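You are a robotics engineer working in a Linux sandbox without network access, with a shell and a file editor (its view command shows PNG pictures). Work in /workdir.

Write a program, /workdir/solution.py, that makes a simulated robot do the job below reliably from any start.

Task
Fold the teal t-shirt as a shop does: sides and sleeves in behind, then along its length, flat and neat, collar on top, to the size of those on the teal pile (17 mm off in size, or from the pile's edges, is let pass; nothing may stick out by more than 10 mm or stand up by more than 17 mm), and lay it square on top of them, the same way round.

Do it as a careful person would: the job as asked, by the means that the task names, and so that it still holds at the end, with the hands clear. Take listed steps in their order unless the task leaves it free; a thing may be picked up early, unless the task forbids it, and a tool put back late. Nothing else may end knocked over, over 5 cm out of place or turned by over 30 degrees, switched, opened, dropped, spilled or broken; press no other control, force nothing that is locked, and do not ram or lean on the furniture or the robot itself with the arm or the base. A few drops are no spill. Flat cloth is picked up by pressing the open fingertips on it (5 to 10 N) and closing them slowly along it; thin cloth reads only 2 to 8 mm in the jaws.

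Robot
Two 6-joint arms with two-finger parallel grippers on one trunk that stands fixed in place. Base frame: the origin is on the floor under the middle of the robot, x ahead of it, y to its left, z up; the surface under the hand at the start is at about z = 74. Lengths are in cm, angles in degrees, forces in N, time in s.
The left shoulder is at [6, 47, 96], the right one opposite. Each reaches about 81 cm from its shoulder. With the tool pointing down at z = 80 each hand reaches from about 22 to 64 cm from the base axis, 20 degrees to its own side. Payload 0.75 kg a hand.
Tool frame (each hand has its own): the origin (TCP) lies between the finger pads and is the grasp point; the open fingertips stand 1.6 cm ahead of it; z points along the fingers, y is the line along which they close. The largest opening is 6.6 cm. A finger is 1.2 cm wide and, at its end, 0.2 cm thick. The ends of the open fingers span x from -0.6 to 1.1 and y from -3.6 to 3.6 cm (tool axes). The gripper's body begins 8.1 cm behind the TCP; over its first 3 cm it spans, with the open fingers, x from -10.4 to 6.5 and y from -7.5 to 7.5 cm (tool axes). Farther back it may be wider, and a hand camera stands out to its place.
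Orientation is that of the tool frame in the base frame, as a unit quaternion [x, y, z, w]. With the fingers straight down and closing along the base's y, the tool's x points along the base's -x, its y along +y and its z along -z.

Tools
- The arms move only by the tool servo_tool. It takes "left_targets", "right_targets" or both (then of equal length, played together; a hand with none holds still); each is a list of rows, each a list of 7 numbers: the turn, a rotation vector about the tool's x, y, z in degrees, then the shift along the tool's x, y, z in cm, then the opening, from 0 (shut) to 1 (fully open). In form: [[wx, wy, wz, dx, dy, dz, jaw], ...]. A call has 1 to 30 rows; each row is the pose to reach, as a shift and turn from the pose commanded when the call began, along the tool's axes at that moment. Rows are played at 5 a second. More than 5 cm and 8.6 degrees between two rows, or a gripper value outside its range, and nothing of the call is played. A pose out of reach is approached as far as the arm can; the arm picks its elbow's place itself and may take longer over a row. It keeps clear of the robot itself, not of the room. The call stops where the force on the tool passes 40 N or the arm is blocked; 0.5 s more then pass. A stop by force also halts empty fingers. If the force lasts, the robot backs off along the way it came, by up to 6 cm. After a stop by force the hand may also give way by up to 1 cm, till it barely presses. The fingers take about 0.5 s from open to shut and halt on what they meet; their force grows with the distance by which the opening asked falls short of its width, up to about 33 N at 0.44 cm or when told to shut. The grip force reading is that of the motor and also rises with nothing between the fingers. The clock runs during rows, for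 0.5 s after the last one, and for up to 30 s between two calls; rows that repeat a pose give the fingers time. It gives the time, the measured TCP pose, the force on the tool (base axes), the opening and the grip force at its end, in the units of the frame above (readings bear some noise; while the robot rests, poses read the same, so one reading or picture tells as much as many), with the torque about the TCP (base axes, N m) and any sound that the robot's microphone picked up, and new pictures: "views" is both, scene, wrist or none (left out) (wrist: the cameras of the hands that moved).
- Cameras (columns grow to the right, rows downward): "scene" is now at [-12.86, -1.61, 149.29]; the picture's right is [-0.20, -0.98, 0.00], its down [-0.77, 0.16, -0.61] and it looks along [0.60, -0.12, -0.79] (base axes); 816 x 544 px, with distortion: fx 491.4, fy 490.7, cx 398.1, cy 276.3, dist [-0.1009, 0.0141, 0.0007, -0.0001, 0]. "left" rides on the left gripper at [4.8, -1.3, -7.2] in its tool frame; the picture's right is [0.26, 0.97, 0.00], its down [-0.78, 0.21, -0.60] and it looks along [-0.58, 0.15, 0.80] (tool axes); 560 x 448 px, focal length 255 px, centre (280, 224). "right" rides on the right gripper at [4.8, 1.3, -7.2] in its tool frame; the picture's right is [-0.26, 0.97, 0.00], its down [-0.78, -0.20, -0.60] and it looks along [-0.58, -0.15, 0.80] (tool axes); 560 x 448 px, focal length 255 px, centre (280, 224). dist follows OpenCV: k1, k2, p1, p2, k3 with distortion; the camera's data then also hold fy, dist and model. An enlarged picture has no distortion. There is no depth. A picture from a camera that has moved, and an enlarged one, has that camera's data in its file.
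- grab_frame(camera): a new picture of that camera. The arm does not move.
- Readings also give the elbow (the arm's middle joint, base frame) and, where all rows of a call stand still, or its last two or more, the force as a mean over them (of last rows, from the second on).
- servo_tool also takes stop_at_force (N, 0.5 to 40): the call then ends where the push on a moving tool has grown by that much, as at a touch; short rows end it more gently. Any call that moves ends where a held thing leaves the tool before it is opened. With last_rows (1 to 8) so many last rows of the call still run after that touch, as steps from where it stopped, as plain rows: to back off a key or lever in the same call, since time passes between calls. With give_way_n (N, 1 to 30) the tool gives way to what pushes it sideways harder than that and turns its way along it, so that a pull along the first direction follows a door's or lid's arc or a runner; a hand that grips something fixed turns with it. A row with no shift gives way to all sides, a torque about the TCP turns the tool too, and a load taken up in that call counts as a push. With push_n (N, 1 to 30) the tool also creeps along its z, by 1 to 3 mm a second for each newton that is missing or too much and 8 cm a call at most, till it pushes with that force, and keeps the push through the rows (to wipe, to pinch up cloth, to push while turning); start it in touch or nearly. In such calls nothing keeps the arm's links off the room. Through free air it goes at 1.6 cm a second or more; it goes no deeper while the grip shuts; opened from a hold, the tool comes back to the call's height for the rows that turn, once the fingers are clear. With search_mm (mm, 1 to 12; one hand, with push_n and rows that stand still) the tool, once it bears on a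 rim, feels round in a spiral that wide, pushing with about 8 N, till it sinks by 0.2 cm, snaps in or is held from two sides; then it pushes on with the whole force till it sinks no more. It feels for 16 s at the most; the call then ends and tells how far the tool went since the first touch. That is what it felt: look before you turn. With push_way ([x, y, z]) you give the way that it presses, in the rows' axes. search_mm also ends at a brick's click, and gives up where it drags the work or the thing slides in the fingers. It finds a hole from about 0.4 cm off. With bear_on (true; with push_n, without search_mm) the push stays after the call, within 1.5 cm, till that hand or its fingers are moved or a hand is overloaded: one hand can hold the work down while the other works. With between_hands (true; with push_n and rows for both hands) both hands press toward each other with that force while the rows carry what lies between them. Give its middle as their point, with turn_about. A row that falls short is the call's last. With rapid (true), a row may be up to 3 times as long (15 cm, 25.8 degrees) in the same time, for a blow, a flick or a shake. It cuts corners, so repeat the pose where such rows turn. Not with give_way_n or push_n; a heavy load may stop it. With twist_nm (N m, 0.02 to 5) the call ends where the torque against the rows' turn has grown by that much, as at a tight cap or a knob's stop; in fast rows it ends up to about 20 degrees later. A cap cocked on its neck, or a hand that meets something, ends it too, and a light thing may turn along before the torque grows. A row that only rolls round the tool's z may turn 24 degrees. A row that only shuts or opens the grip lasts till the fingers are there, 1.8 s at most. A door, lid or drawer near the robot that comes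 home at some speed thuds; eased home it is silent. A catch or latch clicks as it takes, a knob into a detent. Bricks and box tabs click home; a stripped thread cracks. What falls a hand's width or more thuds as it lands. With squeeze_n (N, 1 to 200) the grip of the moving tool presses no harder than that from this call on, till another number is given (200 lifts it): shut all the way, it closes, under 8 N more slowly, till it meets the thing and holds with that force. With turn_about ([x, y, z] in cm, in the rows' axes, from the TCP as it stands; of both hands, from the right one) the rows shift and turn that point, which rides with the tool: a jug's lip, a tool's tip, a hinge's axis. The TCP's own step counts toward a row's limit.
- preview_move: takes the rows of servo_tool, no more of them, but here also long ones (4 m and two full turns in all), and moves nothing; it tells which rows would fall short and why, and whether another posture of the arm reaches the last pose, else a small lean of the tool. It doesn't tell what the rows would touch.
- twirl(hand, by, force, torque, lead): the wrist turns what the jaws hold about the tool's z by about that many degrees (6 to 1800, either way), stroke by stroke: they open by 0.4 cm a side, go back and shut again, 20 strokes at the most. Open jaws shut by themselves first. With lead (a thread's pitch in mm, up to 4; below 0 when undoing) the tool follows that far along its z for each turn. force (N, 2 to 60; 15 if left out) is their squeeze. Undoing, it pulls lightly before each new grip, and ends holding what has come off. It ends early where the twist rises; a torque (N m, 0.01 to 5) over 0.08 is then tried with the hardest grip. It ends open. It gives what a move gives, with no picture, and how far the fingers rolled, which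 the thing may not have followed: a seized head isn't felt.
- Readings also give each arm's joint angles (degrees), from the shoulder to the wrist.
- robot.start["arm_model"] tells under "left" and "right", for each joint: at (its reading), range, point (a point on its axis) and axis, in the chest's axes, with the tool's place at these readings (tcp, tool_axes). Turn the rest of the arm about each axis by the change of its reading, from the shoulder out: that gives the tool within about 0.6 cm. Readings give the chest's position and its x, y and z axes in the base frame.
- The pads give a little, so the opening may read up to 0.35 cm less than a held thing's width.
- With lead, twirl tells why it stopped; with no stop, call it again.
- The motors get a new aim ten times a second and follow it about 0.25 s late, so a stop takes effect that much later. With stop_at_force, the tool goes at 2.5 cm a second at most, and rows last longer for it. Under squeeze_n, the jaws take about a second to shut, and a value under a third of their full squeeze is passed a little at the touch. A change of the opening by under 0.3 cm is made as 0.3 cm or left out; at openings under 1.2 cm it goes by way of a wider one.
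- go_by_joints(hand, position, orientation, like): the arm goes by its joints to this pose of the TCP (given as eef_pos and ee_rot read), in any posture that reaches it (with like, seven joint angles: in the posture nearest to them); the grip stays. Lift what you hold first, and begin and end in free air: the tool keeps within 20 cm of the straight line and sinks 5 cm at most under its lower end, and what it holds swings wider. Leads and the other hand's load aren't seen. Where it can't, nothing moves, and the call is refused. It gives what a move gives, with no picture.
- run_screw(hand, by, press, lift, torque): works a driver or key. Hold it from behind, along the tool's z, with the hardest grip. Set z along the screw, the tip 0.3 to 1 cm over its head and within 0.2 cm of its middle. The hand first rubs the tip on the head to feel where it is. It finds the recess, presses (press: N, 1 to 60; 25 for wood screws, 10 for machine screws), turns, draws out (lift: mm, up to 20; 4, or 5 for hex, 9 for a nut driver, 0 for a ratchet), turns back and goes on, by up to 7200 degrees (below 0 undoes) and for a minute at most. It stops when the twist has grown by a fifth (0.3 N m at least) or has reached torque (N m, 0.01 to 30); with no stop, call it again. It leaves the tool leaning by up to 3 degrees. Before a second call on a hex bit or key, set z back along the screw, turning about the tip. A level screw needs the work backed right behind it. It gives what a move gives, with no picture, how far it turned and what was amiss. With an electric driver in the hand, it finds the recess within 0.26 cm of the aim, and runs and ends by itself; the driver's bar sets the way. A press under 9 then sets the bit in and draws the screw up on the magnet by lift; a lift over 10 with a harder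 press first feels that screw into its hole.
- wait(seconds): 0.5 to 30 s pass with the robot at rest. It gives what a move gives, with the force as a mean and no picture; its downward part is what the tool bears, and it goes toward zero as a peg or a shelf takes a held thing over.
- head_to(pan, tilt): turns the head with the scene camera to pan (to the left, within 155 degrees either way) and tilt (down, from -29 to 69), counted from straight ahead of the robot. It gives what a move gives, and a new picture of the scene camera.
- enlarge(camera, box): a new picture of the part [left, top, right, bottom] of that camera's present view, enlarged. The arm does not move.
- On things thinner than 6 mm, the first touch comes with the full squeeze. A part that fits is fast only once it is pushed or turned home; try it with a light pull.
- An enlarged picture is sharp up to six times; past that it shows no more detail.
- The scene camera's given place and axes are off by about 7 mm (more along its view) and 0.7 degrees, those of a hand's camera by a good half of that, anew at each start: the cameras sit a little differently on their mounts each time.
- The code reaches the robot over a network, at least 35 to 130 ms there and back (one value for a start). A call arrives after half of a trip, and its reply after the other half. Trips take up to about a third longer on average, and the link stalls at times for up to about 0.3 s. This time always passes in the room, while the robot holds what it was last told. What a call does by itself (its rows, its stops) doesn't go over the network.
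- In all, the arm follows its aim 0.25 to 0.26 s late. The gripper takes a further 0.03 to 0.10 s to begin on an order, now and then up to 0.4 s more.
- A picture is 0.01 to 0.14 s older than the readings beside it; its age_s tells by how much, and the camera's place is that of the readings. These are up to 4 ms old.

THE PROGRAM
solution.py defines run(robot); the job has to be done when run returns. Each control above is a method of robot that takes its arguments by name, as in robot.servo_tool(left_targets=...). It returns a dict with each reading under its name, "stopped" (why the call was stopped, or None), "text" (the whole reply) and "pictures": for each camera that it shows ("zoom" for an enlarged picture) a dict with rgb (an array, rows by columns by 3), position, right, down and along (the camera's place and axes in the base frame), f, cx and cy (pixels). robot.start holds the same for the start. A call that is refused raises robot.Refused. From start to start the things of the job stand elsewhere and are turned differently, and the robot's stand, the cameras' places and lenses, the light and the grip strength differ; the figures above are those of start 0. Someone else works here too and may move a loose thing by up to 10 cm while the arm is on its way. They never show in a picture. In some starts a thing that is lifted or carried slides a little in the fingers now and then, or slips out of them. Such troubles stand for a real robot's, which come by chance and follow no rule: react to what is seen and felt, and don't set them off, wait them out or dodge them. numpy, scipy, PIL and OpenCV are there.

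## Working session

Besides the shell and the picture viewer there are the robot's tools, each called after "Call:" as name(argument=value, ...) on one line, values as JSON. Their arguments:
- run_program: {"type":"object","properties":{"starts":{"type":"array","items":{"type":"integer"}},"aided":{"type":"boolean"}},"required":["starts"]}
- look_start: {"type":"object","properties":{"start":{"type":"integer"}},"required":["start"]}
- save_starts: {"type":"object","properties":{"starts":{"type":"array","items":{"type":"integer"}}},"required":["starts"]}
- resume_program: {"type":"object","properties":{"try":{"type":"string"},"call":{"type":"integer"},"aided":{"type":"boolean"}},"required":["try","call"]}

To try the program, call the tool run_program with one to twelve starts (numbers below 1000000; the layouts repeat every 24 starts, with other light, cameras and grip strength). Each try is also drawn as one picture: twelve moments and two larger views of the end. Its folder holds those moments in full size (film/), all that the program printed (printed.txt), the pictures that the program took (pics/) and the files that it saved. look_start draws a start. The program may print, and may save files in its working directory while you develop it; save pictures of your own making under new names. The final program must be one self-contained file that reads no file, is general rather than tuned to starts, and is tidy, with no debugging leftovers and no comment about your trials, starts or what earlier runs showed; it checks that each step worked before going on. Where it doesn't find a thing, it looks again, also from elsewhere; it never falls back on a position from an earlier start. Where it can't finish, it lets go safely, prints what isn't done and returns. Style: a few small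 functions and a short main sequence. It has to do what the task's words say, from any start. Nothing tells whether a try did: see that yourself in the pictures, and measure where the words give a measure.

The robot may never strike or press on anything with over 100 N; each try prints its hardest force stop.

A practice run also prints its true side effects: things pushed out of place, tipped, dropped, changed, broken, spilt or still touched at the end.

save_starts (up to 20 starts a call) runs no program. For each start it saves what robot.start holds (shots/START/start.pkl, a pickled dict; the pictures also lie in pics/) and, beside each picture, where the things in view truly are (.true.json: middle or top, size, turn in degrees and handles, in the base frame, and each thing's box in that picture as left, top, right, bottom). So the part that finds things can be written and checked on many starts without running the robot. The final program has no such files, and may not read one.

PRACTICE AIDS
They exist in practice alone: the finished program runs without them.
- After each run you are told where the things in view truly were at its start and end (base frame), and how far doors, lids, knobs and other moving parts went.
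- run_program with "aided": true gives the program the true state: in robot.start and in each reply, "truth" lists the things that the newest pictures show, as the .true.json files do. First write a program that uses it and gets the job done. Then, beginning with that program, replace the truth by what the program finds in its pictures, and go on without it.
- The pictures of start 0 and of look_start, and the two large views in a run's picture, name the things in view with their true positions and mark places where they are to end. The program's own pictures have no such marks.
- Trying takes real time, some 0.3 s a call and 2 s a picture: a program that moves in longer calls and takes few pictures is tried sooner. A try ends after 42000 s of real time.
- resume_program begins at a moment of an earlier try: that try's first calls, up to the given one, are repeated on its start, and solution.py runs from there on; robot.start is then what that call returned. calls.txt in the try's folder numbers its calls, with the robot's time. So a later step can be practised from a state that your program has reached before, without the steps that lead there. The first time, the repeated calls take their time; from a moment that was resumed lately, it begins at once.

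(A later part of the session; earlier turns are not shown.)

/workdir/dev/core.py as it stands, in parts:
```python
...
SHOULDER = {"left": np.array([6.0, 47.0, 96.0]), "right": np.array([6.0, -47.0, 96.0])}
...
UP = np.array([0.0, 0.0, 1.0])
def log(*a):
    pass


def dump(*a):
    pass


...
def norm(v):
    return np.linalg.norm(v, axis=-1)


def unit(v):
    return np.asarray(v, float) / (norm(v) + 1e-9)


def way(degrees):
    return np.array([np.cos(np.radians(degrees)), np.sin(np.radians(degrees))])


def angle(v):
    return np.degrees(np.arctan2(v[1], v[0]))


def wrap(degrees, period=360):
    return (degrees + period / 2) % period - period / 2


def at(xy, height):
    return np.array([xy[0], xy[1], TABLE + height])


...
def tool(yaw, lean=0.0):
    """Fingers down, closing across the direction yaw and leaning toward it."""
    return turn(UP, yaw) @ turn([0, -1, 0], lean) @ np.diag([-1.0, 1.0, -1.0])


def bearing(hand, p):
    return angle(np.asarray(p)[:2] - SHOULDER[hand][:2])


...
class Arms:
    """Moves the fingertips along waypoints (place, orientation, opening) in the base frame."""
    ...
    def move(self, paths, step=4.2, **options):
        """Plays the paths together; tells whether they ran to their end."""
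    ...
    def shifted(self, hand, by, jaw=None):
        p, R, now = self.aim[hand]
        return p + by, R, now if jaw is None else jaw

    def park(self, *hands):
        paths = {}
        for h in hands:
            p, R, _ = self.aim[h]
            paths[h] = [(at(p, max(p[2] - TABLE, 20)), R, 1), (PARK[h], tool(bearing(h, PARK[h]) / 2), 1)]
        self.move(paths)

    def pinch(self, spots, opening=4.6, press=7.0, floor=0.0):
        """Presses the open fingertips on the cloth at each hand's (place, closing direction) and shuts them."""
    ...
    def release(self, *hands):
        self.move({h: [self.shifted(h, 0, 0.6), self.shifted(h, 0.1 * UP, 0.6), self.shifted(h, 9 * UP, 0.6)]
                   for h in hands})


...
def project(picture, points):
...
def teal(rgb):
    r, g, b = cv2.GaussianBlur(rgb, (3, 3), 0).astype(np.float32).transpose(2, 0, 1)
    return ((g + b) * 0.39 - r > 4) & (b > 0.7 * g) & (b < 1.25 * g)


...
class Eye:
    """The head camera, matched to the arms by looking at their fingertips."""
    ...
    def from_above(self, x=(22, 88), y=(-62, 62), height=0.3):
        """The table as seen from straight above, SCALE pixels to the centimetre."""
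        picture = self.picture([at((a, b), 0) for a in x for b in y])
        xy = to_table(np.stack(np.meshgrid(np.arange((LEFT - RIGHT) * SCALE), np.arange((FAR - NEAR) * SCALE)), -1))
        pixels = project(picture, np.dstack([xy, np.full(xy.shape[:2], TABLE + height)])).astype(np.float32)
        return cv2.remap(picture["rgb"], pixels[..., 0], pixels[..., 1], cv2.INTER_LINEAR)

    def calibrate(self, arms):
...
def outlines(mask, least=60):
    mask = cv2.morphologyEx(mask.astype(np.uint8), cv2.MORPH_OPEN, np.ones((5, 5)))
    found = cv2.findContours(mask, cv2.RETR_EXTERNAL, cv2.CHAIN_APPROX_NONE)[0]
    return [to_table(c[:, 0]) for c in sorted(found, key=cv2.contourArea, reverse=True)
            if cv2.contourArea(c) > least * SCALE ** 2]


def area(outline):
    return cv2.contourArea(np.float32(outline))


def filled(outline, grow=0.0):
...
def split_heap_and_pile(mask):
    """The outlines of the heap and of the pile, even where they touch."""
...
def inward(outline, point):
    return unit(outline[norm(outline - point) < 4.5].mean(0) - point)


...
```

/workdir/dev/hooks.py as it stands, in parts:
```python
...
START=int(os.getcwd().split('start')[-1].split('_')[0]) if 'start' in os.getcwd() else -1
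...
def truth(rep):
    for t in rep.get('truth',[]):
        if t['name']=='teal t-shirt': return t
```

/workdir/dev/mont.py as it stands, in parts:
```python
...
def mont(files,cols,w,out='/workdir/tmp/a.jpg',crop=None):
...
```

```bash
cd /workdir; cat dev/hooks.py; cat dev/mont.py; cat solution.py; cat dev/lib0.py | head -150
```

```text
import os,pickle,time,numpy as np,cv2
import core
from scipy.spatial.transform import Rotation
START=int(os.getcwd().split('start')[-1].split('_')[0]) if 'start' in os.getcwd() else -1
T0=time.time(); LOG=open('log.txt','w'); N=[0]
np.set_printoptions(suppress=True,linewidth=200,precision=2)
def log(*a):
    if a and isinstance(a[0],str) and a[0]=='move':
        arms=a[1]; r=arms.reply; s=f"  t={r['time']:.1f}"
        for h in a[2]:
            p,R=arms.pose(h); q,Q,j=arms.aim[h]
            s+=f" | {h[0]} {np.round(q-[0,0,74],1)} e{np.round(p-q,1)} lean{np.degrees(np.arccos(np.clip(-Q[2,2],-1,1))):.0f} F{np.round(r[h+'_ft_force']).astype(int)} o{r[h+'_opening']:.2f} g{r[h+'_gripper_force']:.0f}"
        extra=[l for l in r['text'].split('\n') if not l.startswith(('time','left_','right_','chest','head','left joints','right joints'))]
        print(s,*extra,file=LOG,flush=True)
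    else: print(f'[{time.time()-T0:.0f}]',*a,file=LOG,flush=True)
def dump(tag,*a):
    N[0]+=1; name=f'{N[0]:02d}_{tag}'
    if isinstance(a[0],np.ndarray) and a[0].ndim==3:
        cv2.imwrite(name+'.png',a[0][...,::-1]); a=a[1:]
    pickle.dump(a,open(name+'.pkl','wb')); log('dump',name)
core.log=log; core.dump=dump
def truth(rep):
    for t in rep.get('truth',[]):
        if t['name']=='teal t-shirt': return t
import sys,cv2,numpy as np,glob
def mont(files,cols,w,out='/workdir/tmp/a.jpg',crop=None):
    ims=[]
    for f in files:
        im=cv2.imread(f) if isinstance(f,str) else f
        if crop: im=im[crop[1]:crop[3],crop[0]:crop[2]]
        h=int(w*.72); s=min(w/im.shape[1],h/im.shape[0]); im=cv2.resize(im,None,fx=s,fy=s,interpolation=cv2.INTER_AREA)
        c=np.zeros((h,w,3),'u1'); c[:im.shape[0],:im.shape[1]]=im[:h,:w]
        if isinstance(f,str): cv2.putText(c,f.split('runs/')[-1].replace('pics/','').replace('start','s')[:-4],(3,14),0,.45,(0,0,255),1)
        ims.append(c)
    while len(ims)%cols: ims.append(ims[0]*0)
    cv2.imwrite(out,np.vstack([np.hstack(ims[i:i+cols]) for i in range(0,len(ims),cols)]),[1,88])
if __name__=='__main__':
    mont(sys.argv[3:],int(sys.argv[1]),int(sys.argv[2]))
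import sys,os; sys.path.insert(0,'/workdir/dev')
from lib0 import *
PARK=(np.array([22,66,112.]),ori(25))
def look(b,tag,pile):
    r=b.r.grab_frame(camera='scene'); sc=r['pictures']['scene']
    box=proj(sc,[[x,y,74] for x in (22,80) for y in (-22,60)]); box=[*np.maximum(box.min(0),0),*np.minimum(box.max(0),[815,543])]
    z=b.r.enlarge(camera='scene',box=[float(v) for v in box])['pictures']['zoom']
    top=topview(z); m=teal(top)
    for t in pile:
        for zz in (74,78.2):
            a=np.radians(t['yaw']); u=np.array([np.cos(a),np.sin(a)]); v=np.array([-u[1],u[0]])
            c=np.array([t['centre'][:2]+u*i*11+v*j*13 for i,j in((1,1),(1,-1),(-1,-1),(-1,1))]); c=sc['position'][:2]+(c-sc['position'][:2])*(sc['position'][2]-74.3)/(sc['position'][2]-zz)
            cv2.fillPoly(m,[to_px(c).astype('i4')],0)
    m=cv2.morphologyEx(m,cv2.MORPH_OPEN,np.ones((5,5)))
    c=max(cv2.findContours(m,0,1)[0],key=cv2.contourArea)[:,0]
    cv2.imwrite(f'top_{tag}.png',top[...,::-1]); pickle.dump(shirt(r),open(f'top_{tag}.pkl','wb')); log(tag,'area',cv2.contourArea(c)/S/S,shirt(r))
    return to_xy(c)
def corner_at(C,i):
    near=C[np.linalg.norm(C-C[i],axis=1)<4.5]; return unit(near.mean(0)-C[i])
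def pinch(b,h,xy,close,op,mode,tag):
    p=np.array([*xy,77.]); R=reach_ori(h,p,close); tl=np.arccos(-R[2,2]); zc=74+1.6*np.cos(tl)+1.1*np.sin(tl)
    p[:2]-=1.6*R[:2,2]; p[2]=zc+1.6
    log(tag,'pinch',np.round(xy,1),'tilt',np.degrees(tl).round(),'close',round(close),np.degrees(np.arctan2(R[1,1],R[0,1])).round(),'op',op,mode,'zc',round(zc,2))
    b.go(step=4.9,**{h:(p+[0,0,9],R,op)}); b.go(step=3,**{h:(p,R)}); b.show(h,tag)
    shut={'a':[0,0],'b':[0,0],'c':[j for j in (.75,.5,.28) if j<op-.1]+[0,0]}[mode[1]]
    kw={'squeeze_n':30 if mode[1]=='b' else 200}
    if mode[0]=='P':
        b.play({h:[(p,R,op)]*3},push_n=5,push_way=[float(v) for v in R.T@[0,0,-1]],views='wrist'); b.show(h,tag)
        b.play({h:[(p,R,j) for j in shut]},views='wrist',**kw); b.show(h,tag); b.sync(h)
    else:
        k=40000/np.sum((p[:2]-SH[h][:2])**2); lag=b.pose(h)[0][2]-p[2]
        q=p.copy(); q[2]=zc+.25-lag-7/k
        b.play({h:[((p+q)/2,R,op),(q,R,op)]},views='wrist'); b.show(h,tag)
        b.play({h:[(q,R,j) for j in shut]},views='wrist',**kw); b.show(h,tag)
    p,R=b.cmd[h]; b.go(**{h:(p+[0,0,7],R)},step=2.4,views='wrist'); b.show(h,tag)
    return b.last[h+'_opening']>.05
def run(robot):
    t0=time.time(); st=int(os.getcwd().split('start')[-1]); rng=np.random.default_rng(st)
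    b=Bot(robot)
    b.go(left=PARK,right=(np.array([22,-62,112.]),ori(-25)))
    r=robot.head_to(pan=5,tilt=52); sc=r['pictures']['scene']; pile=[t for t in r['truth'] if 'folded' in t['name']]
    cal=[]
    for xy,close in [((30,45),90),((30,30),0),((48,36),60),((62,48),90),((68,32),75),((48,36),150)]:
        p=np.array([*xy,77.5]); R=reach_ori('left',p,close)
        b.go(left=(p+[0,0,5],R,1),step=4.9); b.go(left=(p,R),hold=1); u,v=proj(sc,p)
        cal.append((b.pose('left'),robot.enlarge(camera='scene',box=[u-68,v-55,u+68,v+35])['pictures']['zoom']))
    pickle.dump(cal,open('cal.pkl','wb'))
    b.go(left=(np.array([40,40,100.]),ori(0))); b.go(left=PARK)
    prev=None
    for n in range(4):
        C=look(b,n,pile)
        if prev is None:
            d=np.linalg.norm(C-C.mean(0),axis=1); d[np.linalg.norm(C-SH['left'][:2],axis=1)>66]=0
            d[(C-C.mean(0))@([0,1] if st%2 else [-1,-.3])<6]=0; i=d.argmax()
        else: i=np.linalg.norm(C-prev,axis=1).argmax()
        u=corner_at(C,i); op=rng.choice([1,.7]); mode=rng.choice(list('PZ'))+rng.choice(list('abc')); across=rng.random()<.6
        log('across',across)
        ok=pinch(b,'left',C[i]+u*(3 if across else op*3.3-.5),np.degrees(np.arctan2(u[1],u[0]))+90*across,op,mode,f'n{n}')
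        if ok:
            A,B=(np.array([62,48.]),np.array([27,2.])) if n%2==0 else (np.array([30,8.]),np.array([66,52.]))
            q=np.array([*A,131]); b.go(left=(b.cmd['left'][0]+[0,0,14],b.cmd['left'][1]),step=4.9)
            b.go(left=(q,reach_ori('left',q,None,45)),step=4.9,hold=2,views='both'); b.show('left','up')
            ok=not b.last['stopped']
        if ok:
            q=np.array([*B,78]); b.go(left=(q,reach_ori('left',q,None,15)),step=4,views='scene'); b.show('left','laid'); prev=B
        p,R=b.cmd['left']; b.play({'left':[(p,R,1)]+[(p+[0,0,d],R,1) for d in (3,7,11,15)]}); b.go(left=PARK,step=4.9); log('wall',time.time()-t0,ok)
    look(b,4,pile)
import numpy as np, cv2, time
from scipy.spatial.transform import Rotation as Rot, Slerp
SH={'left':np.array([6,47,96.]),'right':np.array([6,-47,96.])}
DOWN=np.diag([-1.,1,-1])
def rz(a): return Rot.from_euler('z',a,degrees=True).as_matrix()
def ry(a): return Rot.from_euler('y',a,degrees=True).as_matrix()
def rx(a): return Rot.from_euler('x',a,degrees=True).as_matrix()
def ori(yaw,tilt=0,roll=0):
    return rz(yaw)@ry(-tilt)@DOWN@rz(roll)
def bearing(h,p):
    d=np.array(p[:2])-SH[h][:2]; return np.degrees(np.arctan2(d[1],d[0]))
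class Bot:
    def __init__(s,robot):
        s.r=robot; s.last=robot.start; s.cmd={}; s.jaw={}
        for h in SH: s.sync(h); s.jaw[h]=1. if s.last[h+'_opening']>1.5 else 0.
    def pose(s,h): return np.array(s.last[h+'_eef_pos']),Rot.from_quat(s.last[h+'_ee_rot']).as_matrix()
    def sync(s,h): s.cmd[h]=s.pose(h)
    def go(s,step=4.,hold=0,verbose=False,**kw):
        goals={h:kw.pop(h) for h in SH if h in kw}
        n=1
        for h,g in goals.items():
            p,R=s.cmd[h]; n=max(n,np.linalg.norm(g[0]-p)/step,np.degrees(Rot.from_matrix(R.T@g[1]).magnitude())/8)
        n=int(np.ceil(n)); paths={}
        for h,g in goals.items():
            p,R=s.cmd[h]; w=Rot.from_matrix(R.T@g[1]).as_rotvec(); j=g[2] if len(g)>2 else s.jaw[h]
            paths[h]=[(p+(np.array(g[0])-p)*t,R@Rot.from_rotvec(w*t).as_matrix(),s.jaw[h]+(j-s.jaw[h])*t) for t in list(np.arange(1,n+1)/n)+[1]*hold]
        return s.play(paths,verbose,**kw)
    def play(s,paths,verbose=False,**kw):
        n=len(next(iter(paths.values())))
        for i in range(0,n,30):
            a={}
            for h,pa in paths.items():
                p,R=s.cmd[h]
                a[h+'_targets']=[[*map(float,np.degrees(Rot.from_matrix(R.T@Q).as_rotvec())),*map(float,R.T@(q-p)),float(np.clip(j,0,1))] for q,Q,j in pa[i:i+30]]
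            s.last=s.r.servo_tool(**a,**kw)
            for h,pa in paths.items():
                q,Q,j=pa[i:i+30][-1]; s.cmd[h]=(np.array(q,float),Q); s.jaw[h]=j
            if verbose: print(s.last['text'])
            if s.last['stopped']:
                print('STOP',s.last['stopped'])
                for h in paths: s.sync(h)
                break
        return s.last
    def show(s,h,tag=''):
        l=s.last; p,R=s.pose(h)
        print(tag,h,'t',l['time'],'cmd',s.cmd[h][0].round(1),'at',p,'rot err',np.degrees(Rot.from_matrix(s.cmd[h][1].T@R).as_rotvec()).round(1),'F',l[h+'_ft_force'],'open',l[h+'_opening'],l[h+'_gripper_force'],flush=True)
def proj(p,P):
    d=np.asarray(P,float)-p['position']; x=d@p['right']; y=d@p['down']; z=d@p['along']
    x=x/z;y=y/z
    if 'dist' in p:
        k1,k2,p1,p2,k3=p['dist']; r=x*x+y*y; g=1+k1*r+k2*r*r+k3*r**3
        x,y=x*g+2*p1*x*y+p2*(r+2*x*x),y*g+p1*(r+2*y*y)+2*p2*x*y
    return np.stack([p['f']*x+p['cx'],p.get('fy',p['f'])*y+p['cy']],-1)
def shirt(rep):
    for t in rep.get('truth',[]):
        if t['name']=='teal t-shirt': return t
import os,pickle
LOG=None
def log(*a):
    global LOG
    if LOG is None: LOG=open('log.txt','w')
    print(*a,file=LOG,flush=True)
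def _show(s,h,tag=''):
    l=s.last; p,R=s.pose(h)
    log(f"{tag} {h[0]} t={l['time']} cmd",s.cmd[h][0].round(1),'at',p.round(2),'F',l[h+'_ft_force'],'T',l[h+'_ft_torque'],'open',l[h+'_opening'],l[h+'_gripper_force'],'STOP '+l['stopped'][:70] if l['stopped'] else '')
Bot.show=_show
S=10; X0,X1,Y0,Y1=15,90,-60,65
def grid(z=74.3):
    X,Y=np.meshgrid(X1-np.arange((X1-X0)*S)/S,Y1-np.arange((Y1-Y0)*S)/S,indexing='ij')
    return np.stack([X,Y,0*X+z],-1)
def topview(p,z=74.3):
    uv=proj(p,grid(z)).astype('f4'); return cv2.remap(p['rgb'],uv[...,0],uv[...,1],cv2.INTER_LINEAR)
def to_xy(uv): uv=np.asarray(uv,float); return np.stack([X1-uv[...,1]/S,Y1-uv[...,0]/S],-1)
def to_px(xy): xy=np.asarray(xy,float); return np.stack([(Y1-xy[...,1])*S,(X1-xy[...,0])*S],-1)
def teal(rgb):
    r,g,b=cv2.GaussianBlur(rgb,(3,3),0).astype('f4').transpose(2,0,1)
    return (((g+b)/2-r>.22*(g+b)/2+4)&(b>.7*g)&(b<1.25*g)).astype('u1')
def unit(v): v=np.asarray(v,float); return v/np.linalg.norm(v)
def wrist_dist(h,p,R): return np.linalg.norm(np.asarray(p)-20*R[:,2]-SH[h])
def reach_ori(h,p,close=None,tilt=0,lim=58.5):
    """tool orientation with level closing axis near `close` (deg), tilted as little as reach allows"""
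    be=bearing(h,p); best=None
    want=be if close is None else be+((close-90-be+90)%180-90)
    for dy in np.arange(-90,91,5):
        for t in np.arange(tilt,91,2.5):
            R=ori(be+dy,t)
            if wrist_dist(h,p,R)<lim:
                c=abs(be+dy-want)+1.5*t+(5*max(0,t-35))
                if best is None or c<best[0]: best=(c,R)
                break
    return best[1] if best else ori(be,70)
```

View /workdir/start0/pics/000_scene.png

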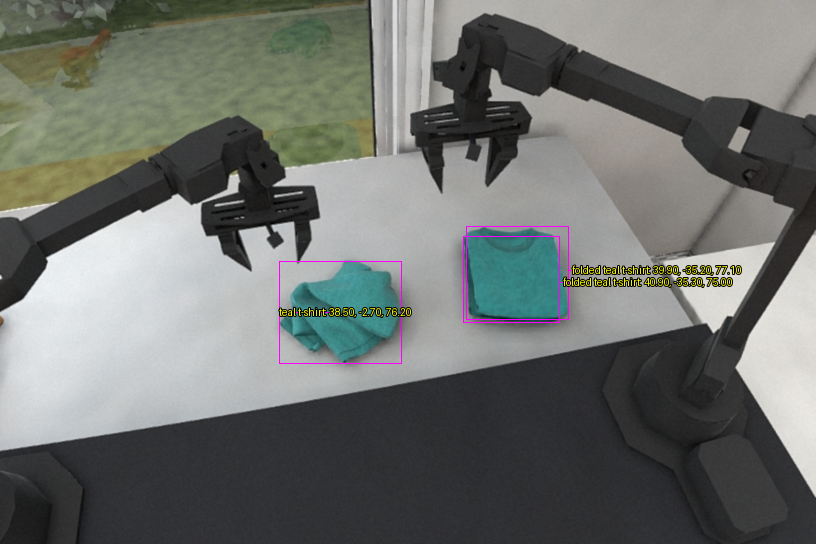

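```bash
cd /workdir; ls runs/006_start0 runs/006_start0/pics | head -60; python3 - <<'E'
import sys; sys.path.insert(0,'dev')
from mont import mont
fs=[f'runs/006_start{s}/top_{k}.png' for s in (0,1,2,3,4,5) for k in (1,2,3,4)]
mont(fs,4,480,crop=(0,50,900,720))
E
```

```text
runs/006_start0:
cal.pkl
calls.txt
film
film.png
log.txt
pics
printed.txt
solution.py
top_0.pkl
top_0.png
top_1.pkl
top_1.png
top_2.pkl
top_2.png
top_3.pkl
top_3.png
top_4.pkl
top_4.png

runs/006_start0/pics:
000_left.json
000_left.png
000_right.json
000_right.png
000_scene.json
000_scene.png
002_scene.json
002_scene.png
005_zoom.json
005_zoom.png
009_zoom.json
009_zoom.png
012_zoom.json
012_zoom.png
016_zoom.json
016_zoom.png
019_zoom.json
019_zoom.png
023_zoom.json
023_zoom.png
027_scene.json
027_scene.png
028_zoom.json
028_zoom.png
032_left.json
032_left.png
033_left.json
033_left.png
034_left.json
034_left.png
037_left.json
037_left.png
037_scene.json
037_scene.png
038_scene.json
038_scene.png
042_scene.json
042_scene.png
043_zoom.json
```

View /workdir/tmp/a.jpg

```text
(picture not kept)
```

```bash
cd /workdir; cat > solution.py <<'E'
import sys; sys.path.insert(0,'/workdir/dev')
from hooks import *
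from core import *
from hooks import log, dump
ACROSS=(START//3)%2
def look(eye,pile,tag):
    view=eye.from_above()
    o=outlines(teal(view)&~filled(pile,1.0))[0]
    dump(tag,view,o,truth(eye.reply),eye.error); log(tag,'area',round(area(o)))
    return o
def spot(o,p):
    into=inward(o,p)
    return (p+2.6*into,angle(into)+90) if ACROSS else (p+1.9*into,angle(into))
def upright(arms,hand,xy,spin):
    R=arms.aim[hand][1]; yaw=angle(R[:2,1])-90+spin; b=bearing(hand,xy)
    return tool(b+np.clip(wrap(yaw-b),-100,100))
def drag(arms,A,B,H=54):
    A,B=np.array(A,float),np.array(B,float); p,R,_=arms.aim['left']
    top=(at(A,H),tool(bearing('left',A),45),0)
    if not arms.move({'left':[(p+12*UP,R,0),top,top]},step=4.6,views='scene'): return False
    M=B-8*unit(B-A)
    return arms.move({'left':[(at(M,6),tool(bearing('left',M),10),0),(at(B,2.5),tool(bearing('left',B)),0)]})
def lay2(arms,tops,ends,H,tag):
    line=angle(arms.aim['left'][0]-arms.aim['right'][0]); hs=('right','left')
    def pose(pts,h,height):
        return at(pts[h],height),upright(arms,h,pts[h],wrap(angle(pts['left']-pts['right'])-line)),0
    P={h:[arms.shifted(h,10*UP),pose(tops,h,H),pose(tops,h,H)] for h in hs}
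    mid={h:ends[h]+(tops[h]-ends[h])*0.1 for h in hs}
    Q={h:[pose(mid,h,5),pose(ends,h,2)] for h in hs}
    return arms.move(P,views='both') and arms.move(Q,step=3.6)
def pair(right,direction,d):
    return {'right':np.array(right,float),'left':np.array(right,float)+d*way(direction)}
def attempt(arms,eye,pile,o,n):
    c=o.mean(0); d=norm(o-c); d[norm(o-SHOULDER['left'][:2])>68]=0
    if n==0: d[(o-c)@[[-1,0],[0,1],[1,.3]][START%3]<5]=0
    ok=arms.pinch({'left':spot(o,o[d.argmax()])}) and drag(arms,(62,46),(29,4))
    arms.release('left'); arms.park('left')
    if not ok: return False
    o=look(eye,pile,'cigar'); d=norm(o-[29,4])
    if not (arms.pinch({'left':spot(o,o[d.argmax()])}) and drag(arms,(29,-6),(46,52))): return False
    o=look(eye,pile,'held'); d=norm(o-[46,52]); log('length',d.max())
    if not arms.pinch({'right':spot(o,o[d.argmax()])}): return False
    D=norm((arms.aim['left'][0]-arms.aim['right'][0])[:2])+1.5; log('D',D)
    if not lay2(arms,pair((61,0),90,D),pair((27,2),90,D),36,'diag'): return False
    arms.release('left'); arms.park('left')
    o=look(eye,pile,'diag')
    if not arms.pinch({'left':spot(o,o[o[:,0].argmax()])}): return False
    D=norm((arms.aim['left'][0]-arms.aim['right'][0])[:2])+1.0; log('D',D)
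    if not lay2(arms,pair((56,-5),66,D),pair((26,8),86,D),46,'side'): return False
    look(eye,pile,'side')
    return True
def run(robot):
    arms=Arms(robot); arms.park('left','right'); eye=Eye(robot); eye.calibrate(arms); log('err',eye.error)
    view=eye.from_above(); o,pile=split_heap_and_pile(teal(view)); dump('start',view,o,pile,eye.reply.get('truth'),eye.scene)
    for n in range(2):
        ok=attempt(arms,eye,pile,o,n); log('attempt',ok)
        arms.release('left','right'); arms.park('left','right')
        o=look(eye,pile,'end')
        if ok or arms.reply['time']>95: break
E
python3 - <<'E'
# dry run against a kinematic stand-in to catch slips in the code before a long batch
import sys,os,pickle,numpy as np
os.makedirs('/workdir/tmp/dry_start0',exist_ok=True)
open('/workdir/dev/fake.py','w').write('''
import pickle,numpy as np,cv2
from scipy.spatial.transform import Rotation as Ro
SH={'left':np.array([6,47,96.]),'right':np.array([6,-47,96.])}
class Fake:
    class Refused(Exception): pass
    def __init__(s,n=0):
        s.start=pickle.load(open(f'/workdir/shots/{n}/start.pkl','rb')); s.r=dict(s.start); s.r['text']=''; s.r['stopped']=None
    def servo_tool(s,**k):
        r=dict(s.r); n=0
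        for h in SH:
            rows=k.get(h+'_targets')
            if rows is None: continue
            assert 1<=len(rows)<=30 and n in (0,len(rows)); n=len(rows)
            p=np.array(r[h+'_eef_pos']); R=Ro.from_quat(r[h+'_ee_rot']); lp,lR=p,R
            for w in rows:
                q=p+R.apply(w[3:6]); Q=R*Ro.from_rotvec(w[:3],degrees=True); m=3 if k.get('rapid') else 1
                assert np.linalg.norm(q-lp)<=5*m,('step',np.linalg.norm(q-lp)); assert np.degrees((lR.inv()*Q).magnitude())<=8.6*m,'turn'
                assert np.linalg.norm(q-20*Q.as_matrix()[:,2]-SH[h])<58.7,'reach'; assert 0<=w[6]<=1
                lp,lR=q,Q
            r[h+'_eef_pos']=list(lp); r[h+'_ee_rot']=list(lR.as_quat()); r[h+'_opening']=max(.3,6.6*w[6])
        r['time']+=n*.2+.5; s.r=r; return r
    def head_to(s,**k): return s.r
    def grab_frame(s,**k): return s.r
    def wait(s,**k): return s.r
    def enlarge(s,camera,box): return dict(s.r,pictures={'zoom':s.start['pictures'][camera]})
''')
os.chdir('/workdir/tmp/dry_start0'); sys.path[:0]=['/workdir','/workdir/dev']
import solution,core,fake
core.find_fingertips=lambda p,t: core.project(p,t)
cig=np.array([(29+33*t+3*np.sin(np.pi*t)*s,4+40*t) for s in(1,-1) for t in np.linspace(0,1,60)])
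held=np.array([(33+13*t+3*np.sin(np.pi*t)*s,2+50*t) for s in(1,-1) for t in np.linspace(0,1,60)])
diag=np.array([(27+33*t,2+18*t) for t in np.linspace(0,1,60)]+[(27+33*t,52-32*t) for t in np.linspace(0,1,60)])
solution.look=lambda e,p,tag:{'cigar':cig,'held':held}.get(tag,diag)
solution.run(fake.Fake(0))
print(open('log.txt').read()[-6500:])
E
```

```text
  t=3.7 | l [24. 64. 38.] e[0. 0. 0.] lean0 F[0 0 0] o6.60 g0 | r [ 24. -64.  38.] e[ 0. -0.  0.] lean0 F[0 1 0] o6.60 g0 
  t=6.6 | l [33. 42.  9.] e[ 0.  0. -0.] lean0 F[0 0 0] o6.60 g0 
  t=9.1 | l [60. 44.  9.] e[ 0.  0. -0.] lean0 F[0 0 0] o6.60 g0 
  t=11.6 | l [52. 19.  9.] e[ 0.  0. -0.] lean0 F[0 0 0] o6.60 g0 
  t=13.9 | l [33.  9.  9.] e[ 0. -0. -0.] lean0 F[0 0 0] o6.60 g0 
  t=17.8 | l [24. 64. 38.] e[ 0.  0. -0.] lean0 F[0 0 0] o6.60 g0 
  t=22.3 | r [31. -0.  9.] e[ 0.  0. -0.] lean0 F[0 1 0] o6.60 g0 
  t=25.2 | r [ 56. -24.   9.] e[ 0. -0. -0.] lean0 F[0 1 0] o6.60 g0 
  t=27.5 | r [ 38. -38.   9.] e[ 0. -0. -0.] lean0 F[0 1 0] o6.60 g0 
  t=30.4 | r [ 24. -64.  38.] e[ 0. -0. -0.] lean0 F[0 1 0] o6.60 g0 
[0] dump 01_cal
[0] err [0. 0. 0. 0. 0. 0. 0. 0. 0. 0. 0. 0.]
[0] dump 02_start
  t=35.7 | l [29.9 -1.2  2.1] e[ 0. -0. -0.] lean0 F[0 0 0] o4.60 g0 
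  t=36.6 | l [29.9 -1.2 -0.3] e[ 0. -0. -0.] lean0 F[0 0 0] o4.60 g0 
  t=37.3 | l [29.9 -1.2 -0.3] e[ 0. -0. -0.] lean0 F[0 0 0] o0.30 g0 
  t=38.4 | l [29.9 -1.2  2.8] e[ 0. -0. -0.] lean0 F[0 0 0] o0.30 g0 
  t=43.3 | l [62. 46. 54.] e[ 0.  0. -0.] lean55 F[0 0 0] o0.30 g0 
  t=47.6 | l [29.   4.   2.5] e[ 0. -0. -0.] lean0 F[0 0 0] o0.30 g0 
  t=49.1 | l [29.   4.  11.5] e[ 0. -0. -0.] lean0 F[0 0 0] o3.96 g0 
  t=53.2 | l [24. 64. 38.] e[-0. -0. -0.] lean0 F[0 0 0] o6.60 g0 
  t=57.1 | l [60.8 42.5  2.1] e[ 0.  0. -0.] lean0 F[0 0 0] o4.60 g0 
  t=58.0 | l [60.8 42.5 -0.3] e[ 0.  0. -0.] lean0 F[0 0 0] o4.60 g0 
  t=58.7 | l [60.8 42.5 -0.3] e[ 0.  0. -0.] lean0 F[0 0 0] o0.30 g0 
  t=59.8 | l [60.8 42.5  2.8] e[ 0.  0. -0.] lean0 F[0 0 0] o0.30 g0 
  t=64.3 | l [29. -6. 54.] e[ 0. -0. -0.] lean59 F[0 0 0] o0.30 g0 
  t=68.8 | l [46.  52.   2.5] e[-0. -0. -0.] lean0 F[0 0 0] o0.30 g0 
[1] length 51.66236541235796
  t=73.7 | r [33.4  3.9  2.1] e[ 0.  0. -0.] lean0 F[0 1 0] o4.60 g0 
  t=74.6 | r [33.4  3.9 -0.3] e[ 0.  0. -0.] lean0 F[0 1 0] o4.60 g0 
  t=75.3 | r [33.4  3.9 -0.3] e[ 0.  0. -0.] lean0 F[0 1 0] o0.30 g0 
  t=76.4 | r [33.4  3.9  2.8] e[ 0.  0. -0.] lean0 F[0 1 0] o0.30 g0 
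[1] D 51.263587394454966
  t=79.5 | r [61. -0. 36.] e[ 0.  0. -0.] lean62 F[0 1 0] o0.30 g0 | l [61.  51.3 36. ] e[-0.  0. -0.] lean21 F[0 0 0] o0.30 g0 
  t=83.0 | r [27.  2.  2.] e[ 0.  0. -0.] lean0 F[0 1 0] o0.30 g0 | l [27.  53.3  2. ] e[-0. -0. -0.] lean0 F[0 0 0] o0.30 g0 
  t=84.5 | l [27.  53.3 11. ] e[-0. -0. -0.] lean0 F[0 0 0] o3.96 g0 
  t=86.8 | l [24. 64. 38.] e[-0. -0. -0.] lean0 F[0 0 0] o6.60 g0 
  t=91.5 | l [58.1 20.   2.1] e[ 0. -0. -0.] lean4 F[0 0 0] o4.60 g0 
  t=92.4 | l [58.1 20.  -0.3] e[ 0. -0. -0.] lean4 F[0 0 0] o4.60 g0 
  t=93.1 | l [58.1 20.  -0.3] e[ 0. -0. -0.] lean4 F[0 0 0] o0.30 g0 
  t=94.2 | l [58.1 20.   2.8] e[ 0. -0. -0.] lean4 F[0 0 0] o0.30 g0 
[1] D 36.917561535238036
  t=97.7 | r [56. -5. 46.] e[ 0.  0. -0.] lean59 F[0 1 0] o0.30 g0 | l [71.  28.7 46. ] e[-0.  0. -0.] lean64 F[0 0 0] o0.30 g0 
  t=102.0 | r [26.  8.  2.] e[ 0.  0. -0.] lean0 F[0 1 0] o0.30 g0 | l [28.6 44.8  2. ] e[-0. -0. -0.] lean0 F[0 0 0] o0.30 g0 
[1] attempt True
  t=103.5 | l [28.6 44.8 11. ] e[-0. -0. -0.] lean0 F[0 0 0] o3.96 g0 | r [26.  8. 11.] e[ 0.  0. -0.] lean3 F[0 1 0] o3.96 g0 
  t=108.2 | l [24. 64. 38.] e[-0. -0. -0.] lean0 F[0 0 0] o6.60 g0 | r [ 24. -64.  38.] e[ 0. -0. -0.] lean0 F[0 1 0] o6.60 g0 
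```

```bash
cd /workdir; sed -i 's/(46,52)/(49,50)/; s/\[46,52\]/[49,50]/; s/pair((27,2),90,D)/pair((28,-1),88,D)/; s/pair((61,0),90,D)/pair((62,-1),90,D)/' solution.py; grep -n "49,50\|pair((" solution.py
```

```text
40:    if not (arms.pinch({'left':spot(o,o[d.argmax()])}) and drag(arms,(29,-6),(49,50))): return False
41:    o=look(eye,pile,'held'); d=norm(o-[49,50]); log('length',d.max())
44:    if not lay2(arms,pair((62,-1),90,D),pair((28,-1),88,D),36,'diag'): return False
49:    if not lay2(arms,pair((56,-5),66,D),pair((26,8),86,D),46,'side'): return False
```

Call:
run_program(starts=[0,1,2,3,4,5,6,7,8,9,10,11], aided=true)

```text
start 0: the program ran to its end; ended at 125 s after 54 calls; force stops 0; side effects: none; picture: runs/007_start0/film.png
truly, at the start (base frame, cm): teal t-shirt middle [38.5, -2.7, 76.2], its own corners (two of the hem, then the upper outer ends) [[32.9, -3.0, 74.3], [39.1, -2.3, 74.2], [39.3, -9.7, 74.1], [38.6, 9.6, 74.1]], the middle of its top edge [44.0, -1.1, 74.2], 22% lying open; folded teal t-shirt middle [39.9, -35.2, 77.1], turned -103.0 degrees; folded teal t-shirt middle [40.9, -35.3, 75.0], turned -106.0 degrees
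truly, at the end (base frame, cm): teal t-shirt middle [40.9, 18.7, 74.7], its own corners (two of the hem, then the upper outer ends) [[27.5, 6.3, 74.9], [42.5, -4.5, 74.2], [57.3, 15.3, 74.1], [25.5, 35.6, 74.5]], the middle of its top edge [49.5, 35.1, 74.2], 82% lying open; brown carton right bottom flap middle [22.7, 85.0, 74.5], turned to -0.0 degrees (shut 90.0, open 0.0); brown carton right wall middle [31.5, 85.0, 74.5], turned to 2.0 degrees (shut 90.0, open 0.0)
truly, parts that move: brown carton right bottom flap turns from 90 (shut) to 0 (open) degrees: -0 at the start, -0 to -0 on the way, -0 at the end; brown carton right wall turns from 90 (shut) to 0 (open) degrees: 2 at the start, 2 to 2 on the way, 2 at the end; brown carton back bottom flap turns from 90 (shut) to 0 (open) degrees: 0 at the start, 0 to 0 on the way, 0 at the end; brown carton back top flap turns from 90 (shut) to 0 (open) degrees: 0 at the start, 0 to 0 on the way, 0 at the end; brown carton back wall turns from 90 (shut) to 0 (open) degrees: 178 at the start, 178 to 178 on the way, 178 at the end

start 1: the program ran to its end; ended at 117 s after 54 calls; force stops 0; side effects: none; picture: runs/007_start1/film.png
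truly, at the start (base frame, cm): teal t-shirt middle [40.1, -4.4, 76.2], its own corners (two of the hem, then the upper outer ends) [[34.5, -4.5, 74.3], [40.7, -4.0, 74.2], [40.6, -11.4, 74.1], [40.6, 7.9, 74.2]], the middle of its top edge [45.7, -3.0, 74.2], 22% lying open; folded teal t-shirt middle [39.6, -25.3, 77.1], turned -83.0 degrees; folded teal t-shirt middle [40.7, -24.3, 75.0], turned -86.0 degrees
truly, at the end (base frame, cm): teal t-shirt middle [39.0, 19.8, 74.7], its own corners (two of the hem, then the upper outer ends) [[26.1, 7.6, 76.6], [37.4, 0.7, 74.1], [60.3, 15.5, 74.2], [29.7, 37.6, 76.9]], the middle of its top edge [47.1, 36.5, 74.2], 80% lying open
truly, parts that move: brown carton right wall turns from 90 (shut) to 0 (open) degrees: 2 at the start, 2 to 2 on the way, 2 at the end; brown carton back top flap turns from 90 (shut) to 0 (open) degrees: 0 at the start, 0 to 0 on the way, 0 at the end

start 2: the program ran to its end; ended at 122 s after 54 calls; force stops 0; side effects: none; picture: runs/007_start2/film.png
truly, at the start (base frame, cm): teal t-shirt middle [42.7, 12.5, 76.2], its own corners (two of the hem, then the upper outer ends) [[37.2, 12.4, 74.3], [43.4, 12.9, 74.2], [43.3, 5.5, 74.1], [43.3, 24.8, 74.2]], the middle of its top edge [48.4, 13.9, 74.2], 22% lying open; folded teal t-shirt middle [39.5, -22.3, 77.1], turned -96.0 degrees; folded teal t-shirt middle [40.5, -22.6, 75.0], turned -99.0 degrees
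truly, at the end (base frame, cm): teal t-shirt middle [34.3, 23.5, 74.9], its own corners (two of the hem, then the upper outer ends) [[30.4, 49.4, 75.1], [49.1, 38.9, 74.2], [43.4, 6.5, 74.2], [41.7, 15.7, 76.0]], the middle of its top edge [26.4, 6.4, 74.2], 56% lying open

start 3: the program ran to its end; ended at 129 s after 54 calls; force stops 0; side effects: none; picture: runs/007_start3/film.png
truly, at the start (base frame, cm): teal t-shirt middle [47.7, -2.3, 76.2], its own corners (two of the hem, then the upper outer ends) [[43.9, -6.3, 74.3], [47.9, -1.6, 74.2], [53.1, -6.8, 74.1], [39.4, 6.7, 74.1]], the middle of its top edge [50.7, 2.7, 74.2], 22% lying open; folded teal t-shirt middle [48.8, -43.0, 77.1], turned -111.0 degrees; folded teal t-shirt middle [49.7, -42.6, 75.0], turned -114.0 degrees
truly, at the end (base frame, cm): teal t-shirt middle [40.1, 16.5, 74.6], its own corners (two of the hem, then the upper outer ends) [[26.6, 5.3, 77.1], [43.3, 0.8, 75.5], [57.7, 9.3, 74.1], [27.9, 39.3, 75.6]], the middle of its top edge [51.8, 31.4, 74.2], 80% lying open; brown carton right bottom flap middle [27.8, 85.0, 74.5], turned to -0.0 degrees (shut 90.0, open 0.0); brown carton back bottom flap middle [27.4, 88.0, 75.1], turned to 0.0 degrees (shut 90.0, open 0.0)
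truly, parts that move: brown carton right bottom flap turns from 90 (shut) to 0 (open) degrees: -0 at the start, -0 to -0 on the way, -0 at the end; brown carton right wall turns from 90 (shut) to 0 (open) degrees: 2 at the start, 2 to 2 on the way, 2 at the end; brown carton back bottom flap turns from 90 (shut) to 0 (open) degrees: 0 at the start, 0 to 0 on the way, 0 at the end; brown carton back top flap turns from 90 (shut) to 0 (open) degrees: 0 at the start, 0 to 0 on the way, 0 at the end; brown carton back wall turns from 90 (shut) to 0 (open) degrees: 178 at the start, 178 to 178 on the way, 178 at the end

start 4: the program ran to its end; ended at 126 s after 54 calls; force stops 0; side effects: none; picture: runs/007_start4/film.png
truly, at the start (base frame, cm): teal t-shirt middle [42.5, -2.5, 76.2], its own corners (two of the hem, then the upper outer ends) [[37.7, -5.3, 74.3], [42.8, -1.9, 74.2], [46.4, -8.3, 74.1], [36.9, 8.5, 74.1]], the middle of its top edge [46.7, 1.5, 74.2], 22% lying open; folded teal t-shirt middle [46.4, -31.4, 77.1], turned -89.0 degrees; folded teal t-shirt middle [47.4, -31.0, 75.0], turned -91.0 degrees
truly, at the end (base frame, cm): teal t-shirt middle [39.2, 21.6, 74.8], its own corners (two of the hem, then the upper outer ends) [[30.4, 7.3, 75.3], [35.3, 2.1, 74.2], [61.2, 16.0, 74.1], [29.0, 40.7, 76.9]], the middle of its top edge [48.3, 37.6, 74.2], 71% lying open
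truly, parts that move: brown carton right bottom flap turns from 90 (shut) to 0 (open) degrees: -0 at the start, -0 to -0 on the way, -0 at the end

start 5: the program ran to its end; ended at 120 s after 54 calls; force stops 0; side effects: none; picture: runs/007_start5/film.png
truly, at the start (base frame, cm): teal t-shirt middle [51.3, -0.4, 76.2], its own corners (two of the hem, then the upper outer ends) [[46.6, -3.4, 74.3], [51.6, 0.3, 74.2], [55.4, -6.1, 74.1], [45.4, 10.4, 74.2]], the middle of its top edge [55.4, 3.7, 74.2], 22% lying open; folded teal t-shirt middle [41.8, -29.6, 77.1], turned -113.0 degrees; folded teal t-shirt middle [42.7, -29.1, 75.0], turned -116.0 degrees
truly, at the end (base frame, cm): teal t-shirt middle [37.9, 26.7, 74.9], its own corners (two of the hem, then the upper outer ends) [[28.0, 5.5, 75.0], [29.9, 36.0, 78.2], [58.9, 33.7, 74.1], [31.0, 39.2, 76.3]], the middle of its top edge [50.4, 36.4, 74.7], 46% lying open; brown carton right bottom flap middle [27.7, 85.0, 74.5], turned to -0.0 degrees (shut 90.0, open 0.0)
truly, parts that move: brown carton right bottom flap turns from 90 (shut) to 0 (open) degrees: -0 at the start, -0 to -0 on the way, -0 at the end; brown carton right wall turns from 90 (shut) to 0 (open) degrees: 2 at the start, 2 to 2 on the way, 2 at the end; brown carton back top flap turns from 90 (shut) to 0 (open) degrees: 0 at the start, 0 to 0 on the way, 0 at the end; brown carton back wall turns from 90 (shut) to 0 (open) degrees: 178 at the start, 178 to 178 on the way, 178 at the end; brown carton back bottom flap turns from 90 (shut) to 0 (open) degrees: 0 at the start, 0 to 0 on the way, 0 at the end

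start 6: the program ran to its end; ended at 120 s after 54 calls; force stops 0; side effects: none; picture: runs/007_start6/film.png
truly, at the start (base frame, cm): teal t-shirt middle [46.8, 10.2, 76.2], its own corners (two of the hem, then the upper outer ends) [[41.3, 9.3, 74.3], [47.3, 10.6, 74.2], [48.3, 3.3, 74.1], [45.7, 22.4, 74.2]], the middle of its top edge [52.2, 12.3, 74.2], 22% lying open; folded teal t-shirt middle [56.6, -19.8, 77.1], turned -76.0 degrees; folded teal t-shirt middle [57.6, -18.5, 75.0], turned -79.0 degrees
truly, at the end (base frame, cm): teal t-shirt middle [37.4, 21.5, 74.7], its own corners (two of the hem, then the upper outer ends) [[26.4, 6.9, 75.6], [33.6, -2.4, 75.3], [61.7, 16.2, 74.3], [31.2, 38.8, 76.9]], the middle of its top edge [46.7, 37.6, 74.2], 76% lying open; folded teal t-shirt middle [56.6, -19.8, 77.1], turned -76.0 degrees; folded teal t-shirt middle [57.6, -18.5, 75.0], turned -79.0 degrees

start 7: the program ran to its end; ended at 127 s after 54 calls; force stops 0; side effects: none; picture: runs/007_start7/film.png
truly, at the start (base frame, cm): teal t-shirt middle [45.2, -9.4, 76.2], its own corners (two of the hem, then the upper outer ends) [[40.4, -12.3, 74.3], [45.5, -8.8, 74.2], [49.2, -15.2, 74.1], [39.5, 1.5, 74.1]], the middle of its top edge [49.3, -5.4, 74.2], 22% lying open; folded teal t-shirt middle [37.0, -35.1, 77.1], turned -87.0 degrees; folded teal t-shirt middle [38.0, -34.6, 75.0], turned -90.0 degrees
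truly, at the end (base frame, cm): teal t-shirt middle [37.9, 17.0, 74.6], its own corners (two of the hem, then the upper outer ends) [[29.8, 9.5, 74.6], [30.2, 38.2, 74.9], [55.6, 33.4, 74.5], [39.9, 3.6, 74.1]], the middle of its top edge [54.2, 8.4, 74.2], 73% lying open; brown carton right bottom flap middle [27.8, 85.0, 74.5], turned to -0.0 degrees (shut 90.0, open 0.0)
truly, parts that move: brown carton right bottom flap turns from 90 (shut) to 0 (open) degrees: -0 at the start, -0 to -0 on the way, -0 at the end; brown carton right wall turns from 90 (shut) to 0 (open) degrees: 2 at the start, 2 to 2 on the way, 2 at the end; brown carton back bottom flap turns from 90 (shut) to 0 (open) degrees: 0 at the start, 0 to 0 on the way, 0 at the end; brown carton back top flap turns from 90 (shut) to 0 (open) degrees: 0 at the start, 0 to 0 on the way, 0 at the end; brown carton back wall turns from 90 (shut) to 0 (open) degrees: 178 at the start, 178 to 178 on the way, 178 at the end

start 8: the program ran to its end; ended at 116 s after 54 calls; force stops 0; side effects: none; picture: runs/007_start8/film.png
truly, at the start (base frame, cm): teal t-shirt middle [45.9, -3.7, 76.2], its own corners (two of the hem, then the upper outer ends) [[40.4, -4.2, 74.3], [46.5, -3.3, 74.2], [46.9, -10.7, 74.1], [45.7, 8.6, 74.1]], the middle of its top edge [51.4, -2.0, 74.2], 22% lying open; folded teal t-shirt middle [40.5, -30.1, 77.1], turned -108.0 degrees; folded teal t-shirt middle [41.4, -29.9, 75.0], turned -110.0 degrees
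truly, at the end (base frame, cm): teal t-shirt middle [43.0, 16.3, 74.9], its own corners (two of the hem, then the upper outer ends) [[28.8, 9.3, 75.1], [31.0, 27.9, 75.4], [49.1, 24.3, 74.1], [50.5, -2.8, 75.1]], the middle of its top edge [62.3, 15.4, 74.9], 62% lying open; brown carton right bottom flap middle [27.7, 85.0, 74.5], turned to -0.0 degrees (shut 90.0, open 0.0); brown carton back bottom flap middle [27.3, 88.0, 75.1], turned to 0.0 degrees (shut 90.0, open 0.0)
truly, parts that move: brown carton right bottom flap turns from 90 (shut) to 0 (open) degrees: -0 at the start, -0 to -0 on the way, -0 at the end; brown carton back bottom flap turns from 90 (shut) to 0 (open) degrees: 0 at the start, 0 to 0 on the way, 0 at the end; brown carton right wall turns from 90 (shut) to 0 (open) degrees: 2 at the start, 2 to 2 on the way, 2 at the end; brown carton back top flap turns from 90 (shut) to 0 (open) degrees: 0 at the start, 0 to 0 on the way, 0 at the end; brown carton back wall turns from 90 (shut) to 0 (open) degrees: 178 at the start, 178 to 178 on the way, 178 at the end

start 9: the program ran to its end; ended at 129 s after 54 calls; force stops 0; side effects: none; picture: runs/007_start9/film.png
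truly, at the start (base frame, cm): teal t-shirt middle [56.1, 6.5, 76.2], its own corners (two of the hem, then the upper outer ends) [[51.3, 3.7, 74.3], [56.4, 7.1, 74.2], [60.0, 0.7, 74.1], [50.5, 17.5, 74.1]], the middle of its top edge [60.3, 10.5, 74.2], 22% lying open; folded teal t-shirt middle [43.0, -29.7, 77.1], turned -59.0 degrees; folded teal t-shirt middle [43.6, -29.2, 75.0], turned -62.0 degrees
truly, at the end (base frame, cm): teal t-shirt middle [39.1, 18.4, 74.7], its own corners (two of the hem, then the upper outer ends) [[29.1, 6.9, 76.5], [36.5, 7.9, 74.1], [57.0, 9.5, 74.2], [26.8, 39.6, 75.4]], the middle of its top edge [50.8, 32.0, 74.2], 70% lying open

start 10: the program ran to its end; ended at 124 s after 54 calls; force stops 0; side effects: none; picture: runs/007_start10/film.png
truly, at the start (base frame, cm): teal t-shirt middle [48.7, 13.7, 76.2], its own corners (two of the hem, then the upper outer ends) [[44.2, 10.4, 74.3], [49.0, 14.4, 74.2], [53.2, 8.3, 74.1], [42.0, 24.1, 74.2]], the middle of its top edge [52.5, 18.1, 74.2], 22% lying open; folded teal t-shirt middle [52.2, -20.1, 77.1], turned -104.0 degrees; folded teal t-shirt middle [53.1, -20.2, 75.0], turned -106.0 degrees
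truly, at the end (base frame, cm): teal t-shirt middle [39.4, 19.3, 74.7], its own corners (two of the hem, then the upper outer ends) [[28.7, 8.6, 79.4], [40.5, 15.1, 74.2], [59.6, 13.2, 74.1], [27.6, 40.0, 76.4]], the middle of its top edge [49.4, 34.3, 74.2], 72% lying open

start 11: the program ran to its end; ended at 124 s after 54 calls; force stops 0; side effects: none; picture: runs/007_start11/film.png
truly, at the start (base frame, cm): teal t-shirt middle [47.8, -7.7, 76.2], its own corners (two of the hem, then the upper outer ends) [[42.4, -9.2, 74.3], [48.3, -7.2, 74.2], [50.0, -14.4, 74.1], [45.4, 4.3, 74.1]], the middle of its top edge [52.9, -5.1, 74.2], 22% lying open; folded teal t-shirt middle [39.5, -34.3, 77.1], turned -64.0 degrees; folded teal t-shirt middle [40.2, -33.8, 75.0], turned -67.0 degrees
truly, at the end (base frame, cm): teal t-shirt middle [35.5, 28.5, 75.1], its own corners (two of the hem, then the upper outer ends) [[28.8, 7.3, 74.7], [30.6, 36.8, 76.5], [50.0, 38.4, 74.2], [31.2, 39.0, 75.2]], the middle of its top edge [46.7, 38.1, 74.2], 40% lying open; brown carton right bottom flap middle [27.8, 85.0, 74.5], turned to -0.0 degrees (shut 90.0, open 0.0); brown carton back bottom flap middle [27.4, 88.0, 75.1], turned to 0.0 degrees (shut 90.0, open 0.0)
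truly, parts that move: brown carton right bottom flap turns from 90 (shut) to 0 (open) degrees: -0 at the start, -0 to -0 on the way, -0 at the end; brown carton back bottom flap turns from 90 (shut) to 0 (open) degrees: 0 at the start, 0 to 0 on the way, 0 at the end; brown carton right wall turns from 90 (shut) to 0 (open) degrees: 2 at the start, 2 to 2 on the way, 2 at the end; brown carton back top flap turns from 90 (shut) to 0 (open) degrees: 0 at the start, 0 to 0 on the way, 0 at the end; brown carton back wall turns from 90 (shut) to 0 (open) degrees: 178 at the start, 178 to 178 on the way, 178 at the end
```

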